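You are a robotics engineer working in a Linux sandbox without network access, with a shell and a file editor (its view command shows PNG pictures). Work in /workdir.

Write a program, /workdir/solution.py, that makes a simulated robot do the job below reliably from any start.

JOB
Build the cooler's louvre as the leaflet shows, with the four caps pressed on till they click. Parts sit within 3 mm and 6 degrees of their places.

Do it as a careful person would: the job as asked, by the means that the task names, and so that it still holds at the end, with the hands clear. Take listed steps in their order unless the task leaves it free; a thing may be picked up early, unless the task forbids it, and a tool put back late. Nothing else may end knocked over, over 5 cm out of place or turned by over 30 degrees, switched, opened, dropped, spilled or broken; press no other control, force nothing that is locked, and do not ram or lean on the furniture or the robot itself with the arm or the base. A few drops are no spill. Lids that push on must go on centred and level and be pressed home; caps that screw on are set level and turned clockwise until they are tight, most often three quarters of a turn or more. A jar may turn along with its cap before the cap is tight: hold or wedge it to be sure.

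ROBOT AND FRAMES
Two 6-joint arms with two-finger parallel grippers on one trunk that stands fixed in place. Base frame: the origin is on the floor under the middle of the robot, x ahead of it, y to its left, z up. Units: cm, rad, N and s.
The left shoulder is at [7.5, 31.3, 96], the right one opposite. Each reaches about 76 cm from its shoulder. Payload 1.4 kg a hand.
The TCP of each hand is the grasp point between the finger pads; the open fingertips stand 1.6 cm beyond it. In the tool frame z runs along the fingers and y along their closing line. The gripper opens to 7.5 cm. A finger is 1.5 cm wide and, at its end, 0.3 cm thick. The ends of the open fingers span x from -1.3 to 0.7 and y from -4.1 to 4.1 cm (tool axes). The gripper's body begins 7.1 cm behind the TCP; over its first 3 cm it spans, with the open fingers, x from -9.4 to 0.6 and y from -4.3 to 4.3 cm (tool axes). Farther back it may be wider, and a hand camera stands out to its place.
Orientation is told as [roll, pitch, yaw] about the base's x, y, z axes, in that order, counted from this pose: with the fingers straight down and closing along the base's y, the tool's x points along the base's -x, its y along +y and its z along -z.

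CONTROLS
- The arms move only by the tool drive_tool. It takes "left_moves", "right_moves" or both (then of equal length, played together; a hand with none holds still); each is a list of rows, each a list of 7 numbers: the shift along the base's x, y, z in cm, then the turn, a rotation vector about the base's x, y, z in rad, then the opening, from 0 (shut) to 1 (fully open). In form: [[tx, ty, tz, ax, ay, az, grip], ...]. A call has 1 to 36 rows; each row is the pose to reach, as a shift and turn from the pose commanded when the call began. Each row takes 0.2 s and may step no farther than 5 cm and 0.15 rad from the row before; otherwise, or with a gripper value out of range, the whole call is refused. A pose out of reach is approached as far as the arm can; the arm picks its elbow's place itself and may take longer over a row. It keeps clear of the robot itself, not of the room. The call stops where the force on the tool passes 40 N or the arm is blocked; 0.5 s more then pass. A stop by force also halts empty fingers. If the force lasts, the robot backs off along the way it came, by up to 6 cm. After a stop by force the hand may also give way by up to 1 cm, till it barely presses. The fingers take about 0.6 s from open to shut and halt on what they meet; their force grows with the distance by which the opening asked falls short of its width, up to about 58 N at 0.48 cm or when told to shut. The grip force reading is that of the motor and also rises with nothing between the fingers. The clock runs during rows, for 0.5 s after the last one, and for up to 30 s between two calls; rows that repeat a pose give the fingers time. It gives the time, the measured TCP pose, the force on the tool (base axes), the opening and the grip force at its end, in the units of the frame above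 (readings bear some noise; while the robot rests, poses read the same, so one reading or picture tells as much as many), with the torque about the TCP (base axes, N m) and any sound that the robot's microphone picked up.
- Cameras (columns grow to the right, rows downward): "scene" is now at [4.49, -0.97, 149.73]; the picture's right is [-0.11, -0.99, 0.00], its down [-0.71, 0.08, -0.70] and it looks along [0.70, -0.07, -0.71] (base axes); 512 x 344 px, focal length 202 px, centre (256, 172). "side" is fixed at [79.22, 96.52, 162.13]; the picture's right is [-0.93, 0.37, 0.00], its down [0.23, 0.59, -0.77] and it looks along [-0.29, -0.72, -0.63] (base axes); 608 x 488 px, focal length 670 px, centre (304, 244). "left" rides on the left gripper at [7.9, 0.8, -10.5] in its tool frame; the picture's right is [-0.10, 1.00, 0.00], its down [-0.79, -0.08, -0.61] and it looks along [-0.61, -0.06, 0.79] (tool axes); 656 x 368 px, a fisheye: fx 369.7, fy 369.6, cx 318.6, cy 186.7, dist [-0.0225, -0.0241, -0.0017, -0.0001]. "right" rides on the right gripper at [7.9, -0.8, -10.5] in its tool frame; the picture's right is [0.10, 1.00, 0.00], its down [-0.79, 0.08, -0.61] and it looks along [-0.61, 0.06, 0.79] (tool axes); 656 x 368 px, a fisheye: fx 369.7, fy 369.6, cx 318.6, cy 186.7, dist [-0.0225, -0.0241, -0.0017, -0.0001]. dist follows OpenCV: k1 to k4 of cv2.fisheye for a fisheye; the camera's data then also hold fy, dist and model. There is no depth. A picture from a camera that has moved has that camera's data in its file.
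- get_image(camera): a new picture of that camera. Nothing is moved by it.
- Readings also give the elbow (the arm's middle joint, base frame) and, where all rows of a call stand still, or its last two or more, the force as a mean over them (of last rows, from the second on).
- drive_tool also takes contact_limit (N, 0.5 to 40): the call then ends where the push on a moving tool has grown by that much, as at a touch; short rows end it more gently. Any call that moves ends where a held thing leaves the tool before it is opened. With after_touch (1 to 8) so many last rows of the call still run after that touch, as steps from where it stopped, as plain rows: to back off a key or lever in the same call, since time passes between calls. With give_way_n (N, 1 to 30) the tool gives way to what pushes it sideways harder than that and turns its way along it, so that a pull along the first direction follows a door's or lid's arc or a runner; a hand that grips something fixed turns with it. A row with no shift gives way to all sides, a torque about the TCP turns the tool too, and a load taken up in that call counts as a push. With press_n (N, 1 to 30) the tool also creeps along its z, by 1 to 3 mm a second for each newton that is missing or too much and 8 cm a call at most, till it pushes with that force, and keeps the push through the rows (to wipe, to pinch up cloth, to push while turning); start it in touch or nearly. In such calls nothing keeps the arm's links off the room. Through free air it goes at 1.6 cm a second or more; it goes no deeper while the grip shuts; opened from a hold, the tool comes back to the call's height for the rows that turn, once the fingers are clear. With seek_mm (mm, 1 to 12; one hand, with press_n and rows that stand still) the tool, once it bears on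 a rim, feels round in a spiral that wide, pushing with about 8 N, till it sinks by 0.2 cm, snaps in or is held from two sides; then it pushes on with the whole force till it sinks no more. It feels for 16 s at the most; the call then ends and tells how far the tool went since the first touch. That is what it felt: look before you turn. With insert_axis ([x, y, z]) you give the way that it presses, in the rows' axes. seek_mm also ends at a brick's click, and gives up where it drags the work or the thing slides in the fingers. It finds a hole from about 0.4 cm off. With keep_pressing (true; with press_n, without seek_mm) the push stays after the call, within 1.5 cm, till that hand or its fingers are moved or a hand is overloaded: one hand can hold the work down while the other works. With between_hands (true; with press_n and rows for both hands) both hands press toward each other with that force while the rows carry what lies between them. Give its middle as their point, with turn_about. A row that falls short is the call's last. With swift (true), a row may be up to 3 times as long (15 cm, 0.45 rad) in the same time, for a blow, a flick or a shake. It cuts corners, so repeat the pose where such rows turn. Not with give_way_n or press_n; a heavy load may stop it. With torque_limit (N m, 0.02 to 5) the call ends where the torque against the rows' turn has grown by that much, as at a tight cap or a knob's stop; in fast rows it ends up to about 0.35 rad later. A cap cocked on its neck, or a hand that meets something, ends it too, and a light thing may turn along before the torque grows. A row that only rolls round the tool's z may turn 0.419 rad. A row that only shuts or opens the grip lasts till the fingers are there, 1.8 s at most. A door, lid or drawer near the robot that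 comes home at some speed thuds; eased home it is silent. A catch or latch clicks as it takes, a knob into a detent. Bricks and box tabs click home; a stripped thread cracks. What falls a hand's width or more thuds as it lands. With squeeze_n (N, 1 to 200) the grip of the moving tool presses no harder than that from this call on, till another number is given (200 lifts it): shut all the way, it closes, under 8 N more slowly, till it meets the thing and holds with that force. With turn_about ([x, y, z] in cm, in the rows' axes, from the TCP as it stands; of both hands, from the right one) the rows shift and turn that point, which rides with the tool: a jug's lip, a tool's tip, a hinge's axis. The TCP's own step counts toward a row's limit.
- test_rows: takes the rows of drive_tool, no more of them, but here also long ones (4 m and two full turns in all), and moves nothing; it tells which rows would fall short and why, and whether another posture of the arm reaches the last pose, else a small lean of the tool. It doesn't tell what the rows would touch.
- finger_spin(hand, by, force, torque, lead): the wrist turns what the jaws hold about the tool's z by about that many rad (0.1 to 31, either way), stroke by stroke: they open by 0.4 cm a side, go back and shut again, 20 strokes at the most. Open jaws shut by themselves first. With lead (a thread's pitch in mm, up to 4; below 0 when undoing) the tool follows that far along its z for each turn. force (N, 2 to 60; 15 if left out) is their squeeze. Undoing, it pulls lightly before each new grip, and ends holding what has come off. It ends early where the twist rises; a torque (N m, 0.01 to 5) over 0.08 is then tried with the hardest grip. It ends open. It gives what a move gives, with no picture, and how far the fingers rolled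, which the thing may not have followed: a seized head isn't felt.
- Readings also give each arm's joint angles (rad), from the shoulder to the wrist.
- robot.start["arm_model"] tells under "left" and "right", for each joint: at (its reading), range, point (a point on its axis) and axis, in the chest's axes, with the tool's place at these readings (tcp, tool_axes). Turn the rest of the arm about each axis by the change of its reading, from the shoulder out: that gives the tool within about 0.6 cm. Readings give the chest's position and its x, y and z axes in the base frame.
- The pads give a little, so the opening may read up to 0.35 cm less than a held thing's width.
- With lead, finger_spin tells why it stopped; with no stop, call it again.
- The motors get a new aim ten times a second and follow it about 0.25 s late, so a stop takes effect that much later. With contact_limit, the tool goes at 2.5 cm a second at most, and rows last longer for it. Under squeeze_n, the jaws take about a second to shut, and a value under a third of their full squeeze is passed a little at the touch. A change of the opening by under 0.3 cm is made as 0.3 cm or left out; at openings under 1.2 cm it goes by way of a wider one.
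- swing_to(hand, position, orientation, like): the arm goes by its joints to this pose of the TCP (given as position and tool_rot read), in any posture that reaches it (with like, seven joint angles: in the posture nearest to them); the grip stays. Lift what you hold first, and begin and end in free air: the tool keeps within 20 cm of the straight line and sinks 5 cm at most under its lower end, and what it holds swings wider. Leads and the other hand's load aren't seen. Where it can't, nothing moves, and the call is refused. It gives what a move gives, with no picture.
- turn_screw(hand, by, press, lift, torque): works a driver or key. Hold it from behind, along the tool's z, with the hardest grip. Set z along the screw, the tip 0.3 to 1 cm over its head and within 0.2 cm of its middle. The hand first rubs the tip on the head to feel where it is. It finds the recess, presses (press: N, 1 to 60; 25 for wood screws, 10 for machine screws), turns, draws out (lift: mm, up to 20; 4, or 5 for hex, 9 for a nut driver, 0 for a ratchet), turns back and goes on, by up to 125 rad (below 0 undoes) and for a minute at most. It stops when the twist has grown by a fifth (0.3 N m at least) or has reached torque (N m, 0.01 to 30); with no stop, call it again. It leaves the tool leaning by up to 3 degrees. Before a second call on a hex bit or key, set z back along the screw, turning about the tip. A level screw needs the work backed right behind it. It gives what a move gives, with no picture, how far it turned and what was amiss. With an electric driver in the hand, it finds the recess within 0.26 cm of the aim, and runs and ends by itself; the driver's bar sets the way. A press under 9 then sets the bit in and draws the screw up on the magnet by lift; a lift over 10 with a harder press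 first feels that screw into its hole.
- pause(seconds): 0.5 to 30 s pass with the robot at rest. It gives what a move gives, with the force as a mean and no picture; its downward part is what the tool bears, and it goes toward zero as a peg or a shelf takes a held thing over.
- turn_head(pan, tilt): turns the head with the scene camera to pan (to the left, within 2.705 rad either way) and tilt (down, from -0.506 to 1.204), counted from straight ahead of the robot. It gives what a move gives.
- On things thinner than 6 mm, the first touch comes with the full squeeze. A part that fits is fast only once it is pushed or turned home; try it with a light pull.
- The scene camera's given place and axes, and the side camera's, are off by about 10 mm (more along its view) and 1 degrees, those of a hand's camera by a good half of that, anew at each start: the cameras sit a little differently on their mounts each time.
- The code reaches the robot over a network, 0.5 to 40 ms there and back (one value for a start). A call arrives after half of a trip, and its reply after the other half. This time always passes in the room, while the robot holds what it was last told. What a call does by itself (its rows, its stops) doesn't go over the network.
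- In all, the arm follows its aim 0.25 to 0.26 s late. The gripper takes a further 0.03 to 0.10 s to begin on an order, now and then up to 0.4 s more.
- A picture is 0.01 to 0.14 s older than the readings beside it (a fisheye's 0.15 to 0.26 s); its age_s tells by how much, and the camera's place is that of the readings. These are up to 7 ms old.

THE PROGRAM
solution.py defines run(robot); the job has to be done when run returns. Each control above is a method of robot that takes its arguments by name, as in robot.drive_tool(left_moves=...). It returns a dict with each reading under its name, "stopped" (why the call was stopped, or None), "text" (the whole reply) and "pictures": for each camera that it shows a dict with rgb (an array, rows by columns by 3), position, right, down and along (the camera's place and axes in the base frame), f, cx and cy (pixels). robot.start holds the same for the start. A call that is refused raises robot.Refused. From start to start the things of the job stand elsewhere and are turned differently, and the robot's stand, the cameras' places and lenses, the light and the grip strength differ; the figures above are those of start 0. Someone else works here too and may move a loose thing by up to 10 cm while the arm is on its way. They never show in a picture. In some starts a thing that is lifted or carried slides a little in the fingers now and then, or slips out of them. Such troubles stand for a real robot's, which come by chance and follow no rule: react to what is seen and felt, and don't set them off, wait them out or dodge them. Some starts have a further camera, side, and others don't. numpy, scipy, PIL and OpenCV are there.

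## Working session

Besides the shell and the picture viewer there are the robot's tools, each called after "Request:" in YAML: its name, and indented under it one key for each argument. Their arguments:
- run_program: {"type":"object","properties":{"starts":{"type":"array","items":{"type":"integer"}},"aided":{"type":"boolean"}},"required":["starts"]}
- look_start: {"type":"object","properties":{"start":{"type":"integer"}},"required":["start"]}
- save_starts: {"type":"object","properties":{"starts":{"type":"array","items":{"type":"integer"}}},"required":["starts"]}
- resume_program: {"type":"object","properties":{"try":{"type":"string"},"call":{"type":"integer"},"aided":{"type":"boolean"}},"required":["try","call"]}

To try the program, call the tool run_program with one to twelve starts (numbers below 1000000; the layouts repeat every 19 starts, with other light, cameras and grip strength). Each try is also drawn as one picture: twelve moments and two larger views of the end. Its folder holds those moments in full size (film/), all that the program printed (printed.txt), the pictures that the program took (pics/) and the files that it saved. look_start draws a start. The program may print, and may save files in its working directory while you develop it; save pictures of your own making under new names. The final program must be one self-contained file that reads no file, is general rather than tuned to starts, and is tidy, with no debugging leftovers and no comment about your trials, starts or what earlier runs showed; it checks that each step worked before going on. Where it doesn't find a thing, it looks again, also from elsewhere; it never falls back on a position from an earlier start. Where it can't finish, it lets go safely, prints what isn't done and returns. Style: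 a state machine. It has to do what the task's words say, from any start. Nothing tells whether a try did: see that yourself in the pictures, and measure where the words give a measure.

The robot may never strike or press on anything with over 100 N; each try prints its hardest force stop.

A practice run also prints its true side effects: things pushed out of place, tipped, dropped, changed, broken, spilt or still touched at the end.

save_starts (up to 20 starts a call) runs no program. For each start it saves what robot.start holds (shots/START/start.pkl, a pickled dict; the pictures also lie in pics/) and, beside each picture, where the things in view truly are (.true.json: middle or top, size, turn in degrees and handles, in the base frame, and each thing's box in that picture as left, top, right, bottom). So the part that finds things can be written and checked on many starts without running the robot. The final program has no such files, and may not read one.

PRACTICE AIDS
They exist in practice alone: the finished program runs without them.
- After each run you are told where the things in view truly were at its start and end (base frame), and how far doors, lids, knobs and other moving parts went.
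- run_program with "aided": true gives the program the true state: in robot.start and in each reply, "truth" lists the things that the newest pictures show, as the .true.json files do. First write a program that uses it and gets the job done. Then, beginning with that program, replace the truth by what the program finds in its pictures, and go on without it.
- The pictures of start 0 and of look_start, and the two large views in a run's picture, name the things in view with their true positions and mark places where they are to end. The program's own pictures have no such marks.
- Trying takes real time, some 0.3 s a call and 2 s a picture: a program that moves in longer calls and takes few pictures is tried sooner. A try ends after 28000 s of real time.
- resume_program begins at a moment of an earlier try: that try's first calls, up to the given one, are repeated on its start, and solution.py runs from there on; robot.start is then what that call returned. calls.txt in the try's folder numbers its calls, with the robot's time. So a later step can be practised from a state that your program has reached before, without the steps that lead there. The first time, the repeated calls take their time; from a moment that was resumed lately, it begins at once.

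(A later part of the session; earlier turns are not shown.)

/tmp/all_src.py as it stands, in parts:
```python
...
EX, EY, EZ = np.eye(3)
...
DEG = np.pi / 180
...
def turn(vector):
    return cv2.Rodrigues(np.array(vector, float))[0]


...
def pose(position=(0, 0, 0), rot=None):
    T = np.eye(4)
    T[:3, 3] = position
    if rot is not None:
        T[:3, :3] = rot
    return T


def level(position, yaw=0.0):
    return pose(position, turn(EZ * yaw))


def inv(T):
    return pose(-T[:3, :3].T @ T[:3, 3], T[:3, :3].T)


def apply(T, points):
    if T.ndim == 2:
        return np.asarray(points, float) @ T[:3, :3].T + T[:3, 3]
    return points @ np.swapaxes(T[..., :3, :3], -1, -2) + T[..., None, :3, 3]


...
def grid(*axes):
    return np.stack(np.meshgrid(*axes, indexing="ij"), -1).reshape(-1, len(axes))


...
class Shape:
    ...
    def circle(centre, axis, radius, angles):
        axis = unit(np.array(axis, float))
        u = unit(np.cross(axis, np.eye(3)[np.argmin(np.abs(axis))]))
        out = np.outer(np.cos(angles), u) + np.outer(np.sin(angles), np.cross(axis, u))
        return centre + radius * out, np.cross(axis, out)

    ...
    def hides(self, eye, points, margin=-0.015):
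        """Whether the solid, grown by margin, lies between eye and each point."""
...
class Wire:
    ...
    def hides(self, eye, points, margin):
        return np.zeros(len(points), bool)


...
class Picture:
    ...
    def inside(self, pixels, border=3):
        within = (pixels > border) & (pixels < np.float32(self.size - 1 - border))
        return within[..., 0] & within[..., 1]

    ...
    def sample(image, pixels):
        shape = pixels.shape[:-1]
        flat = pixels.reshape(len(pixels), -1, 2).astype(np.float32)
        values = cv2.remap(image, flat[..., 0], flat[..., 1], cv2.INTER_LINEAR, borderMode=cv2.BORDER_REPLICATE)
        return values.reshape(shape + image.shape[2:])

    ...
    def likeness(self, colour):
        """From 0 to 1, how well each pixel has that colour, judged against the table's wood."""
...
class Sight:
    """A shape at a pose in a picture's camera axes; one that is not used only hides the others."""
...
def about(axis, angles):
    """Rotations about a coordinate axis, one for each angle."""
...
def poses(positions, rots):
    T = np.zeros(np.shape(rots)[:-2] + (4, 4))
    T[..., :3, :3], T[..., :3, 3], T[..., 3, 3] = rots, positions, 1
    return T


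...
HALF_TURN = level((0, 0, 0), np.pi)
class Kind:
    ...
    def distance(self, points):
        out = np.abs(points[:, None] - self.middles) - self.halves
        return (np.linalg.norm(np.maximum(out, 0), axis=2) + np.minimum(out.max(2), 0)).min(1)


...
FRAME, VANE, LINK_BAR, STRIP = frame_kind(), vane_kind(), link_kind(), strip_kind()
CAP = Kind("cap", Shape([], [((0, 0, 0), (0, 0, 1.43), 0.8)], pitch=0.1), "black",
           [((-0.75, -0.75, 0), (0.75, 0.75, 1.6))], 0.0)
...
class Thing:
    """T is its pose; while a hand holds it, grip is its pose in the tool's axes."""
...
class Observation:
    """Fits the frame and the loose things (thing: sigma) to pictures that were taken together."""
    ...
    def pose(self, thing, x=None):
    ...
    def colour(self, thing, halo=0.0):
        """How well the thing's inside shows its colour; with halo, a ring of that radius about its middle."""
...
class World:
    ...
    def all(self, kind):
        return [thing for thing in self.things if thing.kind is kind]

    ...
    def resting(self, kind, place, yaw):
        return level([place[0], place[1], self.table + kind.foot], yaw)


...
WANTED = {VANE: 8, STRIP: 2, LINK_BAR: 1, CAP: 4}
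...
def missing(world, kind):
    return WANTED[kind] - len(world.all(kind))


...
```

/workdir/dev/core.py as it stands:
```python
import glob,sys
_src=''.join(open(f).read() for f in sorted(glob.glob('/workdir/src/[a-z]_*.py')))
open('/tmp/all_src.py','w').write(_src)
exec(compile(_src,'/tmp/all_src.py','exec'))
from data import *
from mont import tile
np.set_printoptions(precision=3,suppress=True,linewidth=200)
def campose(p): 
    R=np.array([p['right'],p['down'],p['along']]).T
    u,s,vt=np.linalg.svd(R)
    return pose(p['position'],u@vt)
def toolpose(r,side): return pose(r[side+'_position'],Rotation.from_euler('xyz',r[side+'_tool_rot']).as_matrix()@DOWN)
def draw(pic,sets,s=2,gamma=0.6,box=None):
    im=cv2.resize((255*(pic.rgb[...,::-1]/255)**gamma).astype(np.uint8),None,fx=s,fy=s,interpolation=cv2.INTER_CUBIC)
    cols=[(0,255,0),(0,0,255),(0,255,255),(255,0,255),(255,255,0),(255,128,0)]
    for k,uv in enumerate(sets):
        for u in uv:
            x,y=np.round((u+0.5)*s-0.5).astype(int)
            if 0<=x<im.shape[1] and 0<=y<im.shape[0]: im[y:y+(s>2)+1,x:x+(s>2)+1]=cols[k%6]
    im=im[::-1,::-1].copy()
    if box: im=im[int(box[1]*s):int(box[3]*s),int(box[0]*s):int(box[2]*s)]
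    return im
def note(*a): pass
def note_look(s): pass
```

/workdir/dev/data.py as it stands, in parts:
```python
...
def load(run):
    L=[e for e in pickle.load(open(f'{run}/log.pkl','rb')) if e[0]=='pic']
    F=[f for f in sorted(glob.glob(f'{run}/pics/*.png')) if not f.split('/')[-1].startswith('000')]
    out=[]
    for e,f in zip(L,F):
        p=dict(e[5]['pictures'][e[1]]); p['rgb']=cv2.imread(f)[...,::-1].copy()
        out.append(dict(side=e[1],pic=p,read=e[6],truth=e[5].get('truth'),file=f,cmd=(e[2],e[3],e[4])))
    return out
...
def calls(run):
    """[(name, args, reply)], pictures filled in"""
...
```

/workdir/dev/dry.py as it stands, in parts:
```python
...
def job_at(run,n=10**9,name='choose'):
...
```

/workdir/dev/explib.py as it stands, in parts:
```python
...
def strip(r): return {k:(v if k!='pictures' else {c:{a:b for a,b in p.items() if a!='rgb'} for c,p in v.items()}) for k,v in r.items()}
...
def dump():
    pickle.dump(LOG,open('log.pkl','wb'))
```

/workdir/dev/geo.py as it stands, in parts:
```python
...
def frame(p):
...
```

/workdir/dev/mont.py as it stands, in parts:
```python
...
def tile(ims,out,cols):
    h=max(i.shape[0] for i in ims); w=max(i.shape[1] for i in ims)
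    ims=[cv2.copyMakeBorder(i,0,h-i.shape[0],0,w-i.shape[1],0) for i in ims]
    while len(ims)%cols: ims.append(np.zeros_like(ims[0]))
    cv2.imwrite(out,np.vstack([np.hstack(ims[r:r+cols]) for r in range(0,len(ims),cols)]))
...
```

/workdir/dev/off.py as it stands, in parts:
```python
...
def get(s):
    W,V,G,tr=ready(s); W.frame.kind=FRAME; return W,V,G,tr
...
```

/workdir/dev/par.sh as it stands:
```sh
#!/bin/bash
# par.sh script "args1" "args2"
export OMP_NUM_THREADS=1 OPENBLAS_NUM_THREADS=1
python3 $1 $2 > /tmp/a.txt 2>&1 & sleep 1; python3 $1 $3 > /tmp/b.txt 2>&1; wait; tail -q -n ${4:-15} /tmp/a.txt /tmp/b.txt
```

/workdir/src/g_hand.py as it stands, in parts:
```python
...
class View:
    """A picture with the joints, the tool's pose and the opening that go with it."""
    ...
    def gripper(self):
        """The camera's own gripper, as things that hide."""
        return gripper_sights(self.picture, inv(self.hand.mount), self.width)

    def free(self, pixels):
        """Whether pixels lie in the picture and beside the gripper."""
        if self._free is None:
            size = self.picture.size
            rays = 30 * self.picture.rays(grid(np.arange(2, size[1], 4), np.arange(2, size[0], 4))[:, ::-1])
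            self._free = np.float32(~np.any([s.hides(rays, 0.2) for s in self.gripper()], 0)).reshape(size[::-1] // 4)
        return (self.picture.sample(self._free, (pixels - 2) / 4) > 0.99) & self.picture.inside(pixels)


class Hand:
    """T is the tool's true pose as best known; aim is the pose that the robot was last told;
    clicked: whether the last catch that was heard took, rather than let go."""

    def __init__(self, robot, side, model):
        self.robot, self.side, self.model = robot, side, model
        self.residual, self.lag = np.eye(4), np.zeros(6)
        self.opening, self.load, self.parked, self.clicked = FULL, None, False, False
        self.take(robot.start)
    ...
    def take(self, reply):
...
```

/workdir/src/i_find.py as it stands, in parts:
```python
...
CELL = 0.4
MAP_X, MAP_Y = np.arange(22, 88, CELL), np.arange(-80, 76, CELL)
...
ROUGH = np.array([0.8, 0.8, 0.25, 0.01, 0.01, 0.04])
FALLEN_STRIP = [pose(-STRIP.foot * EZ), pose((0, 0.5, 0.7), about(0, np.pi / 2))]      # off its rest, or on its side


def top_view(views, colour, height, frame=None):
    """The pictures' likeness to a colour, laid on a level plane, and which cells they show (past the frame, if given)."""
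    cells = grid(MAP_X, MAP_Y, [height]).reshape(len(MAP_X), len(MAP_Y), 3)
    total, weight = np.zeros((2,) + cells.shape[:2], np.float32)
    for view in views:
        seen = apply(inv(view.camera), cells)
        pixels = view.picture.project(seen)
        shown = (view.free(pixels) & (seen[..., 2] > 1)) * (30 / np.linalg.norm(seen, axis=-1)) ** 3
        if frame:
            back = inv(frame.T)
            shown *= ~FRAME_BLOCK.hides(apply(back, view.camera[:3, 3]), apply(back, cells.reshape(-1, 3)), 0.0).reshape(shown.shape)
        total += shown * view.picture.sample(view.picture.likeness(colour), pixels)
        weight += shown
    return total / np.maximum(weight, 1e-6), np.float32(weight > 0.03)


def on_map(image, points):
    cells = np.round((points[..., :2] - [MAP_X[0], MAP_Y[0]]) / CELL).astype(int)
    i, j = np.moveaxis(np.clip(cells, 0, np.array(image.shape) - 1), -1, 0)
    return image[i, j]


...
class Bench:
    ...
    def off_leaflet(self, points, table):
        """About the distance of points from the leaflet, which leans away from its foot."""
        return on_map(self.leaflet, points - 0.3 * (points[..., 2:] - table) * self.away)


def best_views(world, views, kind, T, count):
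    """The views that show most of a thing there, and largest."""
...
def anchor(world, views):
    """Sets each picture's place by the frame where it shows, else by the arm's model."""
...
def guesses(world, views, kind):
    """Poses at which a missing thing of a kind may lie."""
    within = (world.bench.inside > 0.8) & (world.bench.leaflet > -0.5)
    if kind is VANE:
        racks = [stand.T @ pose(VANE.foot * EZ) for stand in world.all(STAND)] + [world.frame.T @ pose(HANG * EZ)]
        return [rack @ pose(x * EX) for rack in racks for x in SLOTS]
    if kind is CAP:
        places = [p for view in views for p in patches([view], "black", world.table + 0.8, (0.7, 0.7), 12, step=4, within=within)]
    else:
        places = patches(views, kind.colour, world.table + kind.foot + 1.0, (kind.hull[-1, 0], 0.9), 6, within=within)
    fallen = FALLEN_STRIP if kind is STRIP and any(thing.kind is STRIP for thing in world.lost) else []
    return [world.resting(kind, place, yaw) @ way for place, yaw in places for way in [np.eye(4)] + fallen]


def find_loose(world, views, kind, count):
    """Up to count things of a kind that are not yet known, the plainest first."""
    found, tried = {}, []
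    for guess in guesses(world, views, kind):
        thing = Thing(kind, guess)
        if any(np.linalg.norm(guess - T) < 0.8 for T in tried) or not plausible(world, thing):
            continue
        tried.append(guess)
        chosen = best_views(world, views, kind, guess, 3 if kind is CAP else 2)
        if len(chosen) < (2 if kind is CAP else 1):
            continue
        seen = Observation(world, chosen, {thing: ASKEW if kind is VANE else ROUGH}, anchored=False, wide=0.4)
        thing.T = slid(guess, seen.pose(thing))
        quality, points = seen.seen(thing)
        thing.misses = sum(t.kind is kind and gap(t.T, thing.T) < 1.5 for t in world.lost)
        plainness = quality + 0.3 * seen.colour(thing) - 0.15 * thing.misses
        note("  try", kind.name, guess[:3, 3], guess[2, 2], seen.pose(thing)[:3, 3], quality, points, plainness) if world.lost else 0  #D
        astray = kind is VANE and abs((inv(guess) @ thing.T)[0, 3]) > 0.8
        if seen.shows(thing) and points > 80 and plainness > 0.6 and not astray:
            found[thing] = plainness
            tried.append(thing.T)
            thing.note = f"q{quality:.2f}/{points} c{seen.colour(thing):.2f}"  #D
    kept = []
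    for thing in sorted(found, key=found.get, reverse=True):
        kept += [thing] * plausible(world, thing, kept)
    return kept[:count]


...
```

View /tmp/m.png

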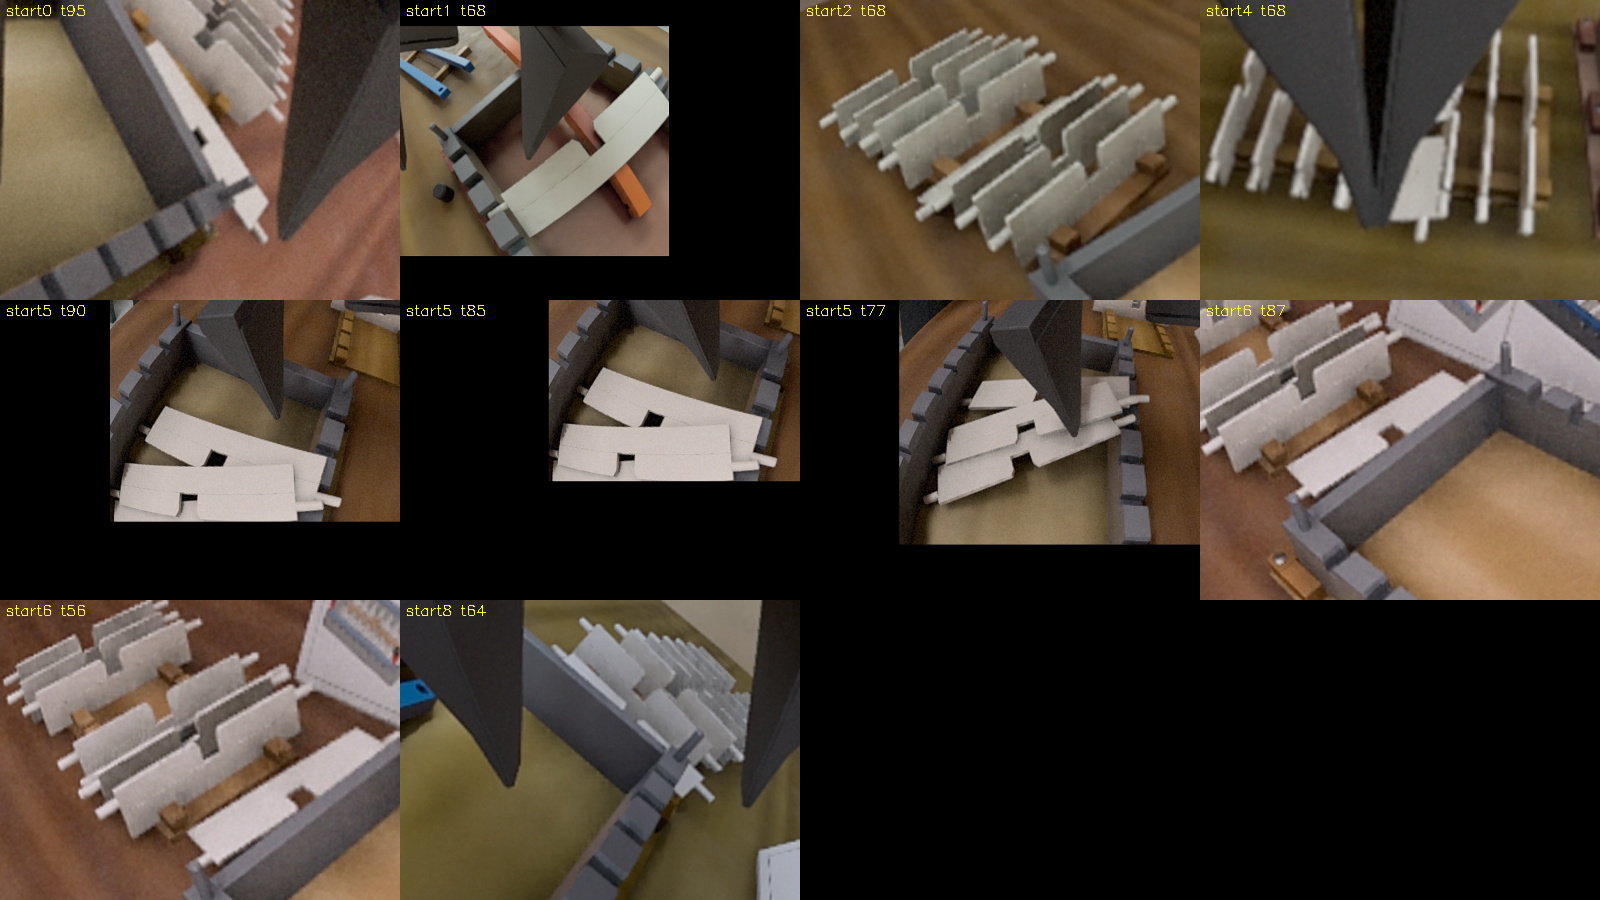

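```bash
cd /workdir && cp -r src keep/src_031 && cd dev && cat > /tmp/e.py <<'E'
from sub import *
f='src/g_hand.py'
cut(f,'    def free(self, pixels):','class Hand:','''    def beside(self, sights, margin):
        """For each pixel, 1 if it lies beside these shapes, else 0."""
        size = self.picture.size
        rays = 200 * self.picture.rays(grid(np.arange(1.5, size[1], 4), np.arange(1.5, size[0], 4))[:, ::-1])
        clear = np.prod([np.ones(len(rays))] + [~sight.hides(rays, margin) for sight in sights], 0)
        return cv2.resize(np.float32(clear).reshape(size[::-1] // 4, ), None, fx=4, fy=4)

    def free(self, pixels):
        """Whether pixels lie in the picture and beside the gripper."""
        if self._free is None:
            self._free = self.beside(self.gripper(), 0.2)
        return (self.picture.sample(self._free, pixels) > 0.99) & self.picture.inside(pixels)


'''.replace('// 4, )','// 4)'))
f='src/i_find.py'
sub(f,'''FALLEN_STRIP = [pose(-STRIP.foot * EZ), pose((0, 0.5, 0.7), about(0, np.pi / 2))]      # off its rest, or on its side
''','''TUMBLED = np.array([0.4, 0.4, 0.4, 0.03, 0.03, 0.03])
ROLLS = {VANE: (90, -90, 60, -60), STRIP: (0, 90), LINK_BAR: (0, 90, -90), CAP: (0,)}       # how things come to lie after a fall
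''')
sub(f,'''def top_view(views, colour, height, frame=None):
    """The pictures' likeness to a colour, laid on a level plane, and which cells they show (past the frame, if given)."""''',
'''def top_view(views, colour, height, frame=None, shares=None):
    """The pictures' likeness to a colour, or a share of it for each, laid on a level plane,
    and which cells they show (past the frame, if given)."""''')
sub(f,"view.picture.sample(view.picture.likeness(colour), pixels)","view.picture.sample(view.picture.likeness(colour) * (shares[view] if shares else 1), pixels)")
cut(f,'    fallen = FALLEN_STRIP','def find_loose','''    return [world.resting(kind, place, yaw) for place, yaw in places]


def strays(world, views, kind):
    """Cells of the room over the table, and how much of a kind's colour shows in each, most where no known thing accounts for it."""
    shares = {view: 0.5 + 0.5 * view.beside([Sight(view.picture, kind.shape, inv(view.camera) @ t.T) for t in world.all(kind)], 0.3)
              for view in views}
    heights = world.table + np.arange(-0.2, 8.5, CELL)
    cells = grid(MAP_X, MAP_Y, heights)
    values = np.stack([np.prod(top_view(views, kind.colour, height, shares=shares), 0) for height in heights], -1).ravel()
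    values *= (cells[:, 2] > world.table) * (on_map(world.bench.inside, cells) > 0) * (world.bench.off_leaflet(cells, world.table) > 0)
    for thing in world.things:
        values[values > 0.1] *= thing.kind.distance(apply(inv(thing.T), cells[values > 0.1])) > 0
    return cells, values


def fallen_guesses(world, views, kind):
    """Poses of a thing that may lie anyhow: chance ones, bettered step by step till they lie in its colour."""
    cells, values = strays(world, views, kind)
    volume = values.reshape(len(MAP_X), len(MAP_Y), -1)
    lying = pose(rot=turn(np.cross(kind.axis, EX) * np.pi / 2)) @ pose(-kind.shape.core.mean(0))
    random, found = np.random.default_rng(0), []

    def placed(x):
        return poses(x[:, :3], about(2, x[:, 3]) @ about(1, x[:, 4]) @ about(0, roll * DEG)) @ lying

    def score(x):
        places = (apply(placed(x), kind.shape.core) - cells[0]) / CELL
        return ndimage.map_coordinates(volume, places.T, order=1).mean(0) - 0.1 * np.abs(x[:, 4])

    for roll in ROLLS[kind] * bool((values > 0.4).any()):
        x = np.c_[random.choice(cells[values > 0.4], 20000), random.uniform(-np.pi, np.pi, 20000), np.zeros(20000)]
        scores = score(x)
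        for scale in np.geomspace(1, 0.1, 60):
            trial = x + scale * np.array([1, 1, 1, 0.15, 0.15]) * random.standard_normal(x.shape)
            x, scores = np.where((score(trial) > scores)[:, None], trial, x), np.maximum(score(trial), scores)
            best = np.argsort(-scores)[:max(len(x) * 4 // 5, 500)]
            x, scores = x[best], scores[best]
        firsts = ~np.tril(cdist(x[:, :2], x[:, :2]) < 3, -1).any(1) & (scores > 0.4)
        note("  fallen", kind.name, roll, x[firsts][:2], scores[firsts][:2])  #D
        found += list(placed(x[firsts][:2]))
    return found


''')
E
python3 - < /tmp/e.py
cat > t57.py <<'E'
"""fallen things in the drop runs:  run:tour:kind"""
from dry import *
import core
core.note=lambda *a: print(*[f'{x:.2f}' if isinstance(x,(float,np.floating)) else x for x in a]) if os.environ.get('V') else 0
def tour_at(run,k,count=8):
    jobs=pickle.load(open(f'/workdir/runs/{run}/jobs.pkl','rb'))[1]; n=sorted(a for a,b in jobs if b=='choose')[k]
    J=job_at(run,n); W=J.world; H=dict(zip(('left','right'),W.hands)); L=calls('/workdir/runs/'+run); V=[]; tr={}
    for name,kw,r in L[n+1:n+50]:
        if name=='drive_tool':
            for side,h in H.items():
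                if side+'_moves' in kw: h.take(r)
        if name=='get_image' and kw['camera']!='scene':
            V.append(View(H[kw['camera']],r['pictures'][kw['camera']]))
            for t in r['truth']: tr[t['name'],tuple(round(x) for x in t['centre'])]=t
    V=V[:count]; f=f'/tmp/anch_{run}_{k}_{count}.pkl'
    if os.path.exists(f):
        for v,T in zip(V,pickle.load(open(f,'rb'))): v.tool=T
    else: anchor(W,V); pickle.dump([v.tool for v in V],open(f,'wb'))
    t=[t for t in tr.values() if t['name']=='louvre frame'][0]; G=level([*t['centre'][:2],t['foot_top_z'][0]],t['yaw']*DEG)
    if G[:3,0]@W.frame.T[:3,0]<0: G=G@HALF_TURN
    return J,V,G@inv(W.frame.T),list(tr.values())
def against(G,tr,kind,T):
    c=apply(G@T,kind.hull.mean(0)); t=min((t for t in tr if t['name'].endswith(kind.name)),key=lambda t:np.linalg.norm(t['centre']-c))
    return f"{kind.name[0]} off {np.round(c-t['centre'],1)} tilt {np.degrees(np.arccos(T[2,2])):.0f}/{t['tilt']}"
if __name__=='__main__':
  for a in sys.argv[1:]:
    run,k,names=a.split(':'); J,V,G,tr=tour_at('032_start'+run,int(k)); W=J.world
    for kind in WANTED:
        if kind.name[0] in names and missing(W,kind):
            t0=time.time(); gs=fallen_guesses(W,V,kind); print(a,kind.name,missing(W,kind),'%.0fs'%(time.time()-t0))
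            for g in gs:
                t=Thing(kind,g); t0=time.time(); sg=TUMBLED+np.r_[0.3*kind.axis,0.15*kind.axis]
                seen=Observation(W,best_views(W,V,kind,g,3),{t:sg},anchored=False,wide=0.4)
                print('  ',against(G,tr,kind,g),'->',against(G,tr,kind,seen.pose(t)),'q%.2f/%d'%seen.seen(t),'c%.2f'%seen.colour(t),'%.0fs'%(time.time()-t0),flush=True)
E
./par.sh t57.py "0:1:kl 1:1:kl 2:1:kl" "3:1:kl 6:1:kl 8:1:kl" 40
```

```text
0:1:kl keeper strip 2 2s
   k off [ 0.1 -0.6 -0.3] tilt 0/0 -> k off [ 0.1 -0.  -0.2] tilt 2/0 q0.94/1988 c1.00 1s
   k off [-0.2 -0.6  0.6] tilt 0/3 -> k off [-0.3  0.   0.4] tilt 2/3 q0.93/1818 c1.00 0s
   k off [-0.4  0.3  0.3] tilt 90/0 -> k off [-0.2  0.   0. ] tilt 75/0 q0.81/2080 c1.00 2s
   k off [ 0.  -0.9  0.3] tilt 90/3 -> k off [ 0.1 -0.   0.3] tilt 59/3 q0.72/1467 c1.00 2s
0:1:kl link bar 1 7s
   l off [-0.9 -0.5  1.9] tilt 0/90 -> l off [-1.2 -0.6  1.8] tilt 10/90 q0.65/624 c0.78 1s
   l off [0.3 0.  0.3] tilt 90/90 -> l off [ 0.1 -0.  -0.1] tilt 91/90 q0.87/961 c0.68 0s
   l off [0.2 0.  0.5] tilt 90/90 -> l off [ 0.1 -0.  -0.1] tilt 91/90 q0.86/954 c0.67 0s
1:1:kl keeper strip 2 2s
   k off [ 0.2  0.4 -0.1] tilt 0/0 -> k off [ 0.4  0.3 -0.3] tilt 3/0 q0.96/2100 c1.00 1s
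   k off [ 0.2 -0.2  0.4] tilt 2/90 -> k off [ 0.1 -0.1  0.1] tilt 15/90 q0.82/2038 c1.00 2s
   k off [ 0.5 -0.1  0. ] tilt 90/0 -> k off [ 0.3  0.3 -0.3] tilt 75/0 q0.69/2066 c1.00 2s
   k off [ 0.1 -0.1  0.6] tilt 90/90 -> k off [ 0.4  0.2 -0.3] tilt 92/90 q0.90/1793 c1.00 0s
1:1:kl link bar 1 6s
   l off [ 0.1 -0.   0.5] tilt 11/14 -> l off [ 0.1  0.1 -0.1] tilt 14/14 q0.73/1239 c0.73 2s
   l off [ 1.2 -7.7 -0.8] tilt 11/14 -> l off [ 1.2 -8.1 -0.8] tilt 27/14 q0.52/962 c0.65 1s
   l off [ 1.9 -0.4 -1.2] tilt 90/14 -> l off [ 1.7 -0.3 -1.7] tilt 82/14 q0.47/1196 c0.62 2s
   l off [ 1.8 -0.4 -1.3] tilt 90/14 -> l off [ 1.7 -0.5 -1.7] tilt 92/14 q0.43/1304 c0.68 2s
2:1:kl keeper strip 2 2s
   k off [-0.9 -2.7  0.9] tilt 0/90 -> k off [-1.2 -1.   1.2] tilt 16/90 q0.83/1526 c0.97 1s
   k off [-1.4 -3.6  1.3] tilt 90/90 -> k off [-1.3 -1.8  0.9] tilt 90/90 q0.81/1552 c0.98 1s
   k off [-0.   0.3  0.5] tilt 90/90 -> k off [-0.1 -0.1 -0. ] tilt 89/90 q0.89/1526 c0.98 0s
2:1:kl link bar 1 6s
   l off [-1.3 -0.2  2. ] tilt 0/90 -> l off [-1.4 -0.1  1.8] tilt 15/90 q0.63/836 c0.86 1s
   l off [ 0.2 -0.   0.3] tilt 90/90 -> l off [-0.   0.  -0.2] tilt 91/90 q0.88/743 c0.86 0s
   l off [ 0.1 -0.2  0.2] tilt 90/90 -> l off [-0.   0.  -0.2] tilt 91/90 q0.87/743 c0.86 0s
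3:1:kl keeper strip 2 2s
   k off [ 0.2 -0.3 -0.1] tilt 0/90 -> k off [ 0.  -0.2 -0.1] tilt 13/90 q0.88/1198 c1.00 0s
   k off [-0.  -0.4 -0.2] tilt 0/0 -> k off [-0.   0.  -0.1] tilt 3/0 q0.93/1569 c1.00 0s
   k off [-0.3  0.6 -0.1] tilt 90/90 -> k off [-0.2  0.2  0.1] tilt 88/90 q0.96/1272 c1.00 0s
   k off [-0.3  0.1  0.4] tilt 90/0 -> k off [ 0.1 -0.  -0.2] tilt 73/0 q0.80/1703 c1.00 1s
3:1:kl link bar 1 6s
   l off [-1.9  1.7  3.1] tilt 6/90 -> l off [-2.3  1.8  2.6] tilt 35/90 q0.67/588 c0.89 1s
   l off [ 0.2 -0.1  0.7] tilt 90/90 -> l off [0. 0. 0.] tilt 90/90 q0.84/931 c0.75 0s
   l off [ 0.  -0.1  0.7] tilt 90/90 -> l off [0. 0. 0.] tilt 90/90 q0.82/956 c0.75 0s
6:1:kl keeper strip 2 2s
   k off [-0.2  0.5  0.1] tilt 0/90 -> k off [-0.2  0.1 -0. ] tilt 11/90 q0.68/1596 c1.00 2s
   k off [-0.   0.3 -0.2] tilt 7/88 -> k off [-0.1  0.  -0.1] tilt 15/88 q0.92/1987 c1.00 0s
   k off [-0.3  0.5  0.1] tilt 90/90 -> k off [-0.   0.1 -0.1] tilt 92/90 q0.97/1632 c1.00 0s
   k off [-0.2  0.5 -0.1] tilt 90/88 -> k off [-0.   0.  -0.2] tilt 85/88 q0.97/2037 c1.00 0s
6:1:kl link bar 1 6s
   l off [-1.7  1.6  3. ] tilt 3/90 -> l off [-1.8  0.4  2.3] tilt 18/90 q0.60/542 c0.97 1s
   l off [0.2 0.2 0.8] tilt 90/90 -> l off [ 0.  0. -0.] tilt 91/90 q0.83/987 c0.82 0s
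   l off [ 0.4 -0.   0.1] tilt 90/90 -> l off [ 0.1 -0.  -0.2] tilt 91/90 q0.84/968 c0.82 0s
8:1:kl keeper strip 2 2s
   k off [ 0.1 -0.3  0.1] tilt 0/180 -> k off [ 0.1 -0.1 -0.2] tilt 2/180 q0.85/1626 c1.00 2s
   k off [ 0.2 -0.3 -0.1] tilt 7/11 -> k off [ 0.1  0.1 -0.2] tilt 11/11 q0.91/1991 c1.00 0s
   k off [ 0.2 -0.4 -0.1] tilt 90/180 -> k off [ 0.  -0.1 -0.3] tilt 103/180 q0.60/1981 c1.00 2s
   k off [ 0.2 -0.2 -0.1] tilt 90/11 -> k off [ 0.2 -0.  -0.3] tilt 78/11 q0.64/1871 c1.00 2s
8:1:kl link bar 1 7s
   l off [0.9 0.3 1.7] tilt 1/90 -> l off [0.6 0.  1.4] tilt 26/90 q0.73/812 c0.95 1s
   l off [-0.1 -0.2  0.3] tilt 90/90 -> l off [ 0.1 -0.  -0.2] tilt 90/90 q0.94/987 c0.96 0s
   l off [-0.2 -0.1  0.3] tilt 90/90 -> l off [ 0.1 -0.  -0.2] tilt 90/90 q0.94/982 c0.96 0s
```

```bash
cd /workdir/dev && python3 - <<'E'
from sub import *
sub('src/i_find.py','random.uniform(-np.pi, np.pi, 20000)','random.uniform(1, 1 + np.pi, 20000)')
E
./par.sh t57.py "0:1:v 1:1:v 2:1:v 4:1:v" "5:0:v 6:1:v 8:1:v" 40
```

```text
0:1:v vane 3 6s
   v off [14.1 -1.2  3.1] tilt 90/95 -> v off [14.2 -1.8  4. ] tilt 103/95 q0.36/717 c0.83 2s
   v off [  8.4 -19.5   5.5] tilt 90/95 -> v off [  8.6 -19.8   5.4] tilt 77/95 q0.55/555 c1.00 2s
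   v off [11.9 -7.4  3.2] tilt 90/95 -> v off [11.9 -6.8  3.9] tilt 115/95 q0.40/817 c0.93 1s
   v off [13.9 -1.2  3.2] tilt 90/95 -> v off [13.2  0.2  2.1] tilt 59/95 q0.50/626 c1.00 1s
   v off [14.1 -0.6  2.5] tilt 60/95 -> v off [13.2 -0.4  1.7] tilt 51/95 q0.64/613 c1.00 1s
   v off [  0.1 -96.5   6.7] tilt 60/95 -> v off [  0.1 -96.2   6.1] tilt 57/95 q0.62/551 c0.84 1s
   v off [14.7  1.3  2.7] tilt 60/95 -> v off [14.5  3.5  1.6] tilt 46/95 q0.60/880 c1.00 1s
   v off [  8.  -21.3   6. ] tilt 60/95 -> v off [  8.4 -21.4   6.6] tilt 54/95 q0.34/1030 c0.97 1s
1:1:v vane 3 5s
   v off [20.5 -7.6  2.3] tilt 90/11 -> v off [21.  -8.3  2.5] tilt 87/11 q0.26/676 c1.00 2s
   v off [16.7 12.9 -0.4] tilt 90/67 -> v off [17.2 14.5  0.6] tilt 103/67 q0.27/636 c0.94 1s
   v off [20.7 -7.1  2. ] tilt 90/11 -> v off [20.1 -7.3  1.4] tilt 82/11 q0.21/874 c1.00 1s
   v off [17.  13.1 -0.5] tilt 90/67 -> v off [16.7 11.7 -0.7] tilt 85/67 q0.27/685 c1.00 1s
   v off [21.  -7.3  1.7] tilt 60/11 -> v off [21.7 -9.7  1.1] tilt 46/11 q0.51/1210 c0.99 1s
   v off [20.9 -4.2  1. ] tilt 60/11 -> v off [20.7 -3.6  0.9] tilt 45/11 q0.45/1260 c1.00 1s
   v off [ 21.7 -10.3   0.9] tilt 60/11 -> v off [ 21.2 -10.7  -0.1] tilt 49/11 q0.52/826 c1.00 1s
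   v off [17.2 11.4 -0.9] tilt 60/67 -> v off [16.6 10.9 -1.6] tilt 55/67 q0.48/879 c1.00 1s
2:1:v vane 3 5s
   v off [21.   2.8  2. ] tilt 90/0 -> v off [20.5  3.1  1.4] tilt 122/0 q0.49/1069 c1.00 2s
   v off [23.6  2.8  0.6] tilt 90/0 -> v off [23.4  4.5 -0.2] tilt 115/0 q0.43/768 c1.00 1s
   v off [22.   0.8  1.4] tilt 90/0 -> v off [21.1  0.5  0.3] tilt 65/0 q0.49/425 c0.92 1s
   v off [20.8 -6.6  0.9] tilt 90/0 -> v off [19.7 -7.3  0.2] tilt 67/0 q0.51/677 c0.91 1s
   v off [20.3 -6.2  0.8] tilt 60/0 -> v off [19.6 -6.5  0.2] tilt 53/0 q0.61/1175 c1.00 1s
   v off [21.9  2.4  1.1] tilt 60/0 -> v off [21.2  2.4  0.3] tilt 45/0 q0.52/738 c1.00 1s
   v off [22.3  1.9  0.9] tilt 60/0 -> v off [21.2  0.9  0.1] tilt 45/0 q0.73/700 c1.00 1s
   v off [20.5 -1.7  1.3] tilt 60/0 -> v off [19.4 -3.2  0.9] tilt 46/0 q0.71/471 c1.00 1s
4:1:v vane 3 5s
   v off [ 38.4 -77.8   5.5] tilt 90/0 -> v off [ 38.1 -76.9   4.3] tilt 116/0 q0.38/812 c0.97 1s
   v off [ 37.5 -82.2   5.5] tilt 90/0 -> v off [ 36.7 -82.9   4.1] tilt 81/0 q0.28/531 c0.90 1s
   v off [ 39.  -70.9   5.5] tilt 90/0 -> v off [ 38.3 -70.7   4.5] tilt 87/0 q0.33/787 c0.97 1s
   v off [ 39.5 -78.6   5.5] tilt 90/0 -> v off [ 39.2 -76.5   3.7] tilt 77/0 q0.28/555 c0.93 1s
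   v off [ 37.9 -80.4   4.9] tilt 60/0 -> v off [ 37.8 -80.3   4.4] tilt 51/0 q0.27/779 c0.99 1s
   v off [ 38.2 -70.8   5. ] tilt 60/0 -> v off [ 37.4 -71.6   4.5] tilt 32/0 q0.59/504 c0.98 1s
   v off [ 21.7 -27.2   2.1] tilt 60/0 -> v off [ 20.9 -27.3   0.7] tilt 50/0 q0.35/1064 c0.88 1s
   v off [ 39.1 -80.7   4.5] tilt 60/0 -> v off [ 38.5 -80.7   3.7] tilt 36/0 q0.45/319 c0.99 1s
5:0:v vane 2 7s
   v off [ 0.3 -0.2 -0.4] tilt 90/74 -> v off [ 0.5  0.4 -0.2] tilt 107/74 q0.55/680 c1.00 1s
   v off [34.7 36.9  5.6] tilt 90/0 -> v off [34.7 37.2  5.8] tilt 81/0 q0.42/758 c1.00 2s
   v off [0.2 0.2 0.4] tilt 90/74 -> v off [0.5 1.  0.5] tilt 101/74 q0.54/733 c1.00 1s
   v off [35.1 35.8  5.7] tilt 90/0 -> v off [34.9 35.6  6. ] tilt 107/0 q0.31/520 c0.97 1s
   v off [0.4 1.3 0.8] tilt 60/74 -> v off [0.4 1.1 1.1] tilt 81/74 q0.51/587 c1.00 1s
   v off [34.8 35.7  4.9] tilt 60/0 -> v off [34.9 35.7  5.7] tilt 76/0 q0.40/818 c1.00 1s
   v off [0.4 1.1 0. ] tilt 60/74 -> v off [0.4 1.  0.7] tilt 91/74 q0.54/729 c1.00 1s
   v off [10.7  5.3  2. ] tilt 60/0 -> v off [10.9  3.5  1.4] tilt 23/0 q0.60/778 c0.95 1s
6:1:v vane 3 5s
   v off [11.4 32.6  5.5] tilt 90/0 -> v off [10.7 32.4  5.3] tilt 91/0 q0.04/347 c1.00 1s
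   v off [-25.7  19.7  -1.4] tilt 90/0 -> v off [-25.   18.8  -1.8] tilt 83/0 q0.44/743 c0.98 1s
   v off [ 8.6 32.   5.7] tilt 90/0 -> v off [ 7.9 32.7  5.5] tilt 87/0 q0.11/349 c0.99 0s
   v off [-24.   23.8   5.6] tilt 90/0 -> v off [-23.6  23.3   5.2] tilt 93/0 q0.16/187 c0.99 0s
   v off [11.3 31.9  5. ] tilt 60/0 -> v off [10.9 31.7  5. ] tilt 60/0 q0.08/453 c1.00 1s
   v off [-25.5  15.1  -0.9] tilt 60/0 -> v off [-25.1  15.2  -0.8] tilt 59/0 q0.30/470 c0.94 1s
   v off [  9.6 -20.7   2.7] tilt 60/87 -> v off [  9.  -21.2   1.7] tilt 41/87 q0.81/348 c0.94 1s
   v off [ 7.8 -1.1  4.2] tilt 60/87 -> v off [ 6.2 -0.9  3.1] tilt 37/87 q0.64/525 c0.78 1s
8:1:v vane 3 5s
   v off [14.5 -5.1  2.1] tilt 90/64 -> v off [15.  -4.2  3.7] tilt 83/64 q0.42/673 c0.94 2s
   v off [15.  -8.7  2.4] tilt 90/64 -> v off [15.7 -9.1  2.3] tilt 66/64 q0.30/1001 c0.98 1s
   v off [ 16.3 -11.4   2.4] tilt 90/64 -> v off [ 15.4 -11.3   1. ] tilt 62/64 q0.52/785 c0.90 1s
   v off [14.8 -5.8  2.5] tilt 90/64 -> v off [13.8 -6.1  1.7] tilt 54/64 q0.56/786 c1.00 1s
   v off [ 16.8 -21.4   3.1] tilt 60/64 -> v off [ 15.9 -21.3   2.5] tilt 42/64 q0.58/880 c1.00 1s
   v off [ 15.5 -14.9   3.4] tilt 60/64 -> v off [ 14.8 -14.9   2.6] tilt 53/64 q0.38/924 c0.95 1s
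   v off [ 16.4 -14.    2.4] tilt 60/64 -> v off [ 15.5 -13.7   1.2] tilt 50/64 q0.62/872 c1.00 1s
   v off [14.6 -7.8  3.2] tilt 60/64 -> v off [13.1 -5.8  2. ] tilt 40/64 q0.60/739 c1.00 1s
```

```bash
cd /workdir/dev && cat > /tmp/e.py <<'E'
from sub import *
f='src/i_find.py'
cut(f,'def strays(','    lying = pose(rot','''def strays(world, views, kind):
    """Cells of the room over the table, and how much of a kind's colour shows in each: near where such a thing
    was lost, in no broad sheet, and most where no known thing accounts for it."""
    shares = {view: 0.5 + 0.5 * view.beside([Sight(view.picture, kind.shape, inv(view.camera) @ t.T) for t in world.all(kind)], 0.3)
              for view in views}
    heights = world.table + np.arange(-0.2, 8.5, CELL)
    cells = grid(MAP_X, MAP_Y, heights)
    layers = [np.prod(top_view(views, kind.colour, height, shares=shares), 0) for height in heights]
    values = np.stack([ndimage.white_tophat(layer, int(6 / CELL)) for layer in layers], -1).ravel()
    values *= cdist(cells[:, :2], [thing.T[:2, 3] for thing in world.lost if thing.kind is kind]).min(1) < 16 + kind.hull.max()
    values *= (cells[:, 2] > world.table) * (on_map(world.bench.inside, cells) > 1) * (world.bench.off_leaflet(cells, world.table) > 1.5)
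    for thing in world.things:
        values[values > 0.1] *= thing.kind.distance(apply(inv(thing.T), cells[values > 0.1])) > 0
    return cells, values


def fallen_guesses(world, views, kind):
    """Poses of a thing that may lie anyhow: chance ones, bettered step by step till they lie in its colour."""
    cells, values = strays(world, views, kind)
    volume = values.reshape(len(MAP_X), len(MAP_Y), -1)
''')
sub(f,'values > 0.4','values > 0.25',0); sub(f,'scores > 0.4','scores > 0.15')
E
python3 - < /tmp/e.py
cat > t58.py <<'E'
from t57 import *
ims=[]
for a in sys.argv[1:]:
    run,k=a.split(':'); J,V,G,tr=tour_at('032_start'+run,int(k)); W=J.world
    W.things+=find_loose(W,V,VANE,missing(W,VANE)); print(a,missing(W,VANE))
    cells,v=strays(W,V,VANE); v=v.reshape(len(MAP_X),len(MAP_Y),-1)
    im=np.dstack([v[...,:4].max(2),v[...,4:9].max(2),v[...,9:].max(2)]); im=cv2.resize((255*im.clip(0,1)).astype(np.uint8),None,fx=2,fy=2)
    for t in tr:
        if t['name']=='vane':
            c=apply(inv(G),t['centre']); cv2.circle(im,(int((c[1]-MAP_Y[0])/CELL*2),int((c[0]-MAP_X[0])/CELL*2)),2+2*(t['tilt']>15),(0,255,255),1)
    ims.append(im[::-1,::-1][:,:450])
tile(ims,'/tmp/m.png',3)
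E
python3 t58.py 0:1 1:1 2:1 4:1 5:0 6:1 8:1
```

```text
0:1 2
1:1 1
2:1 1
4:1 1
5:0 1
6:1 2
8:1 1
```

View /tmp/m.png

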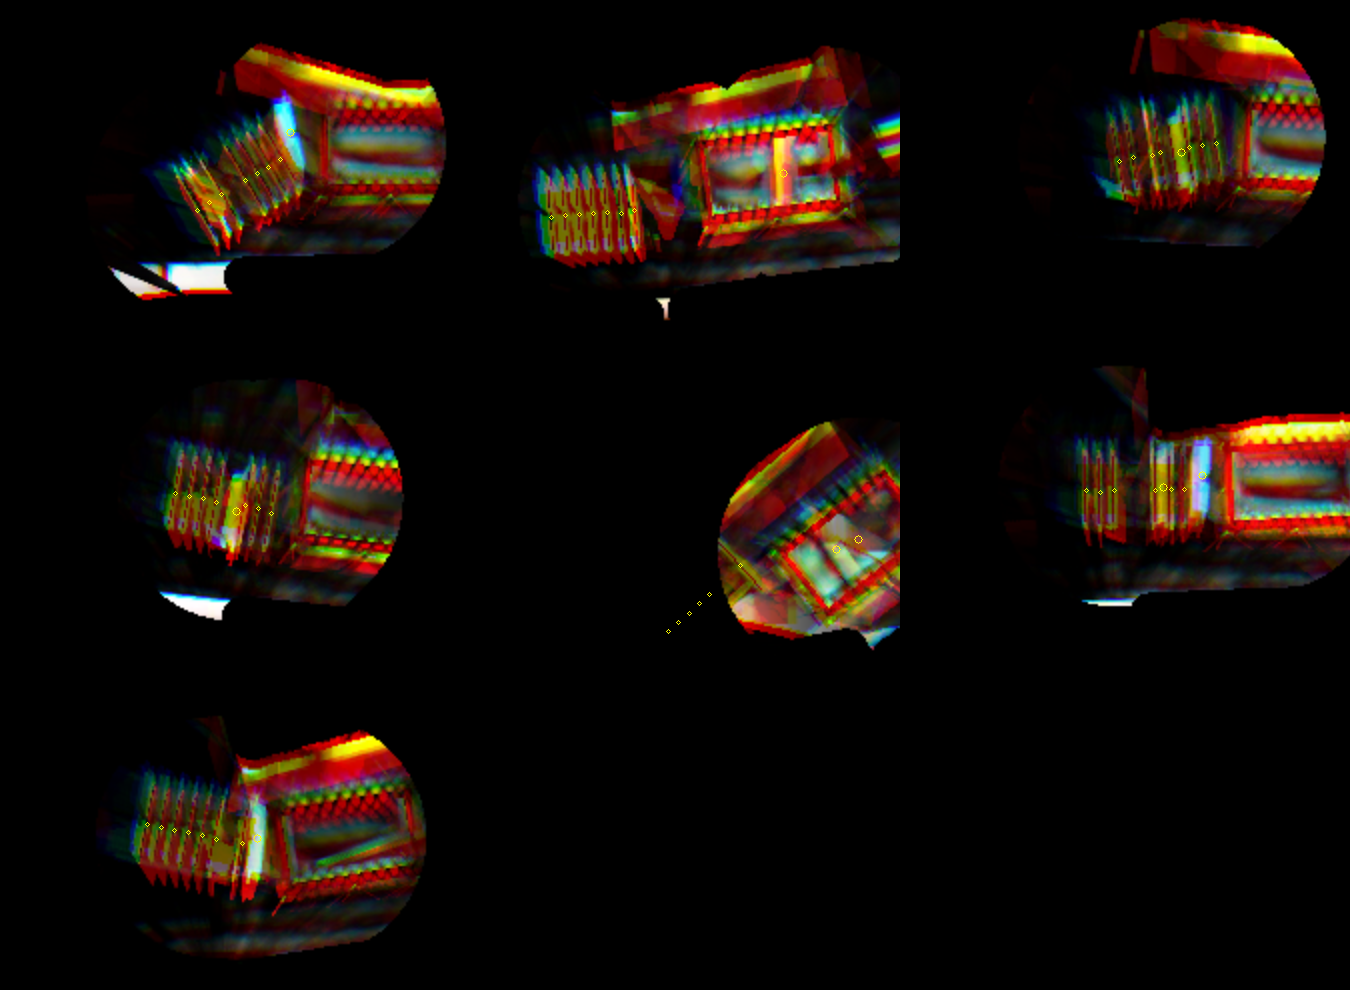

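```bash
cd /workdir/dev && cat > /tmp/e.py <<'E'
from sub import *
f='src/i_find.py'
cut(f,'    shares = {view: 0.5','    heights =','''    shares = {view: (1 + view.beside([Sight(view.picture, kind.shape, inv(view.camera) @ t.T) for t in world.all(kind)], 0.3))
              * (1 - view.picture.likeness("grey")) / 2 for view in views}
''')
sub(f,'< 16 + kind.hull.max()','< 14 + kind.hull.max()')
sub(f,'[:2], scores[firsts][:2])','[:3], scores[firsts][:3])'); sub(f,'x[firsts][:2]','x[firsts][:3]')
sub('dev/t57.py',"        if kind.name[0] in names and","        if kind is VANE and 'v' in names: W.things+=find_loose(W,V,VANE,missing(W,VANE))\n        if kind.name[0] in names and")
sub('dev/t57.py',"                print('  ',against","                if seen.seen(t)[0]>0.55 or np.abs(eval(against(G,tr,kind,g).split('[')[1].split(']')[0].strip().replace('  ',' ').replace('  ',' ').replace(' ',','))).max()<2: print('  ',against")
E
python3 - < /tmp/e.py
./par.sh t57.py "0:1:v 1:1:v 2:1:v 4:1:v" "5:0:v 6:1:v 8:1:v" 40
```

```text
0:1:v vane 2 4s
   v off [-0.6  0.3  0.7] tilt 90/95 -> v off [-0.1  0.   0.1] tilt 93/95 q0.93/632 c1.00 0s
   v off [0.1 0.3 0.3] tilt 90/95 -> v off [-0.1  0.   0. ] tilt 94/95 q0.93/614 c1.00 0s
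   v off [ 0.  -0.7  0.4] tilt 60/95 -> v off [-0.5 -0.2  0.2] tilt 82/95 q0.80/556 c1.00 0s
   v off [11.  -7.2  3.6] tilt 60/95 -> v off [10.2 -6.6  2.4] tilt 47/95 q0.66/637 c0.67 1s
   v off [12.3 -3.3  3.8] tilt 60/95 -> v off [11.1 -3.1  2.7] tilt 55/95 q0.57/585 c1.00 1s
   v off [-0.4  0.4  0.2] tilt 60/95 -> v off [-0.1  0.   0.1] tilt 94/95 q0.93/610 c1.00 0s
   v off [10.8 -7.8  3.5] tilt 60/95 -> v off [ 9.1 -9.5  2.3] tilt 49/95 q0.66/793 c0.45 1s
   v off [12.4 -3.2  3.8] tilt 60/95 -> v off [11.3 -3.9  2.6] tilt 50/95 q0.57/702 c1.00 1s
1:1:v vane 1 5s
   v off [ 0.3 -0.3 -0.5] tilt 90/67 -> v off [-0.1 -0.1  0.1] tilt 113/67 q0.78/965 c1.00 1s
   v off [-0.1  0.6  0. ] tilt 90/67 -> v off [-0.  -0.1  0. ] tilt 67/67 q0.87/982 c1.00 0s
   v off [ 0.2 -0.6 -0.7] tilt 60/67 -> v off [-0.1 -0.2 -0. ] tilt 104/67 q0.61/845 c0.97 1s
   v off [ 0.9  0.4 -0.5] tilt 60/67 -> v off [ 0.  -0.1 -0. ] tilt 67/67 q0.87/978 c1.00 0s
2:1:v vane 1 4s
   v off [19.3 -4.3  2.3] tilt 62/0 -> v off [18.7 -4.7  1. ] tilt 54/0 q0.64/685 c0.80 1s
   v off [ 17.3 -10.3   2.7] tilt 62/0 -> v off [ 16.8 -10.5   2. ] tilt 51/0 q0.55/886 c0.98 1s
4:1:v vane 1 4s
   v off [ 0.2 -0.2 -0.1] tilt 90/68 -> v off [ 0.6 -0.2 -0.1] tilt 101/68 q0.74/255 c0.98 0s
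   v off [-3.7 -1.5  4.3] tilt 90/68 -> v off [-2.8 -1.8  5.3] tilt 112/68 q0.63/384 c0.95 1s
   v off [-0.5  0.7  2.4] tilt 90/68 -> v off [0.2 0.4 2.9] tilt 87/68 q0.65/496 c0.86 1s
   v off [-3.8 -1.4  3.8] tilt 60/68 -> v off [-1.6 -1.7  3.7] tilt 58/68 q0.61/879 c0.87 1s
5:0:v vane 1 4s
   v off [ 0.6 -1.5  0. ] tilt 90/86 -> v off [ 0.5 -1.  -0.4] tilt 74/86 q0.35/573 c1.00 1s
   v off [ 0.7 -1.9 -0.5] tilt 60/86 -> v off [ 0.5 -1.  -0.5] tilt 71/86 q0.33/613 c1.00 1s
   v off [ 0.2 -1.1 -0.5] tilt 60/86 -> v off [ 0.3  0.1 -1.1] tilt 59/86 q0.42/461 c0.95 1s
6:1:v vane 2 4s
   v off [ 0.5 -0.2  0.1] tilt 90/87 -> v off [ 0.   0.  -0.2] tilt 91/87 q0.78/808 c1.00 0s
   v off [  8.7 -18.1   2.6] tilt 90/87 -> v off [  7.6 -18.6   2.2] tilt 98/87 q0.71/321 c0.99 1s
   v off [0.2 0.3 0.2] tilt 90/87 -> v off [ 0.2  0.1 -0.3] tilt 88/87 q0.93/812 c1.00 0s
   v off [  9.5 -18.7   3.4] tilt 90/87 -> v off [  9.1 -22.7   2.7] tilt 94/87 q0.75/445 c0.96 1s
   v off [  8.9 -15.4   3. ] tilt 60/87 -> v off [  8.1 -14.8   2.2] tilt 41/87 q0.80/278 c0.88 1s
   v off [  8.4 -12.5   3.7] tilt 60/87 -> v off [  7.6 -13.3   2.6] tilt 42/87 q0.62/174 c0.83 1s
   v off [  9.4 -21.5   3. ] tilt 60/87 -> v off [  9.5 -23.1   2.6] tilt 80/87 q0.68/530 c0.99 1s
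   v off [  8.4 -11.6   3.8] tilt 60/87 -> v off [  7.6 -12.3   3.1] tilt 48/87 q0.61/391 c0.99 1s
   v off [  9.2 -18.7   3. ] tilt 60/87 -> v off [  8.5 -19.6   2.2] tilt 40/87 q0.74/443 c0.94 1s
   v off [-0.2  0.4  0.5] tilt 60/87 -> v off [ 0.   0.1 -0. ] tilt 88/87 q0.92/833 c1.00 0s
8:1:v vane 1 4s
   v off [-0.4 -0.4  0.7] tilt 90/64 -> v off [-0.  -0.1  0.1] tilt 63/64 q0.94/594 c1.00 0s
   v off [-0.7  0.6  0.7] tilt 90/64 -> v off [-0.1  0.6  0.5] tilt 102/64 q0.50/501 c0.98 1s
   v off [ 15.4 -20.1   4.2] tilt 60/64 -> v off [ 15.  -19.4   2.8] tilt 43/64 q0.56/876 c1.00 1s
   v off [-0.1 -0.1  0.1] tilt 60/64 -> v off [ 0.1 -0.  -0.1] tilt 64/64 q0.95/636 c1.00 0s
   v off [ 15.5 -19.3   4.1] tilt 60/64 -> v off [ 15.2 -19.6   2.8] tilt 42/64 q0.58/664 c1.00 1s
```

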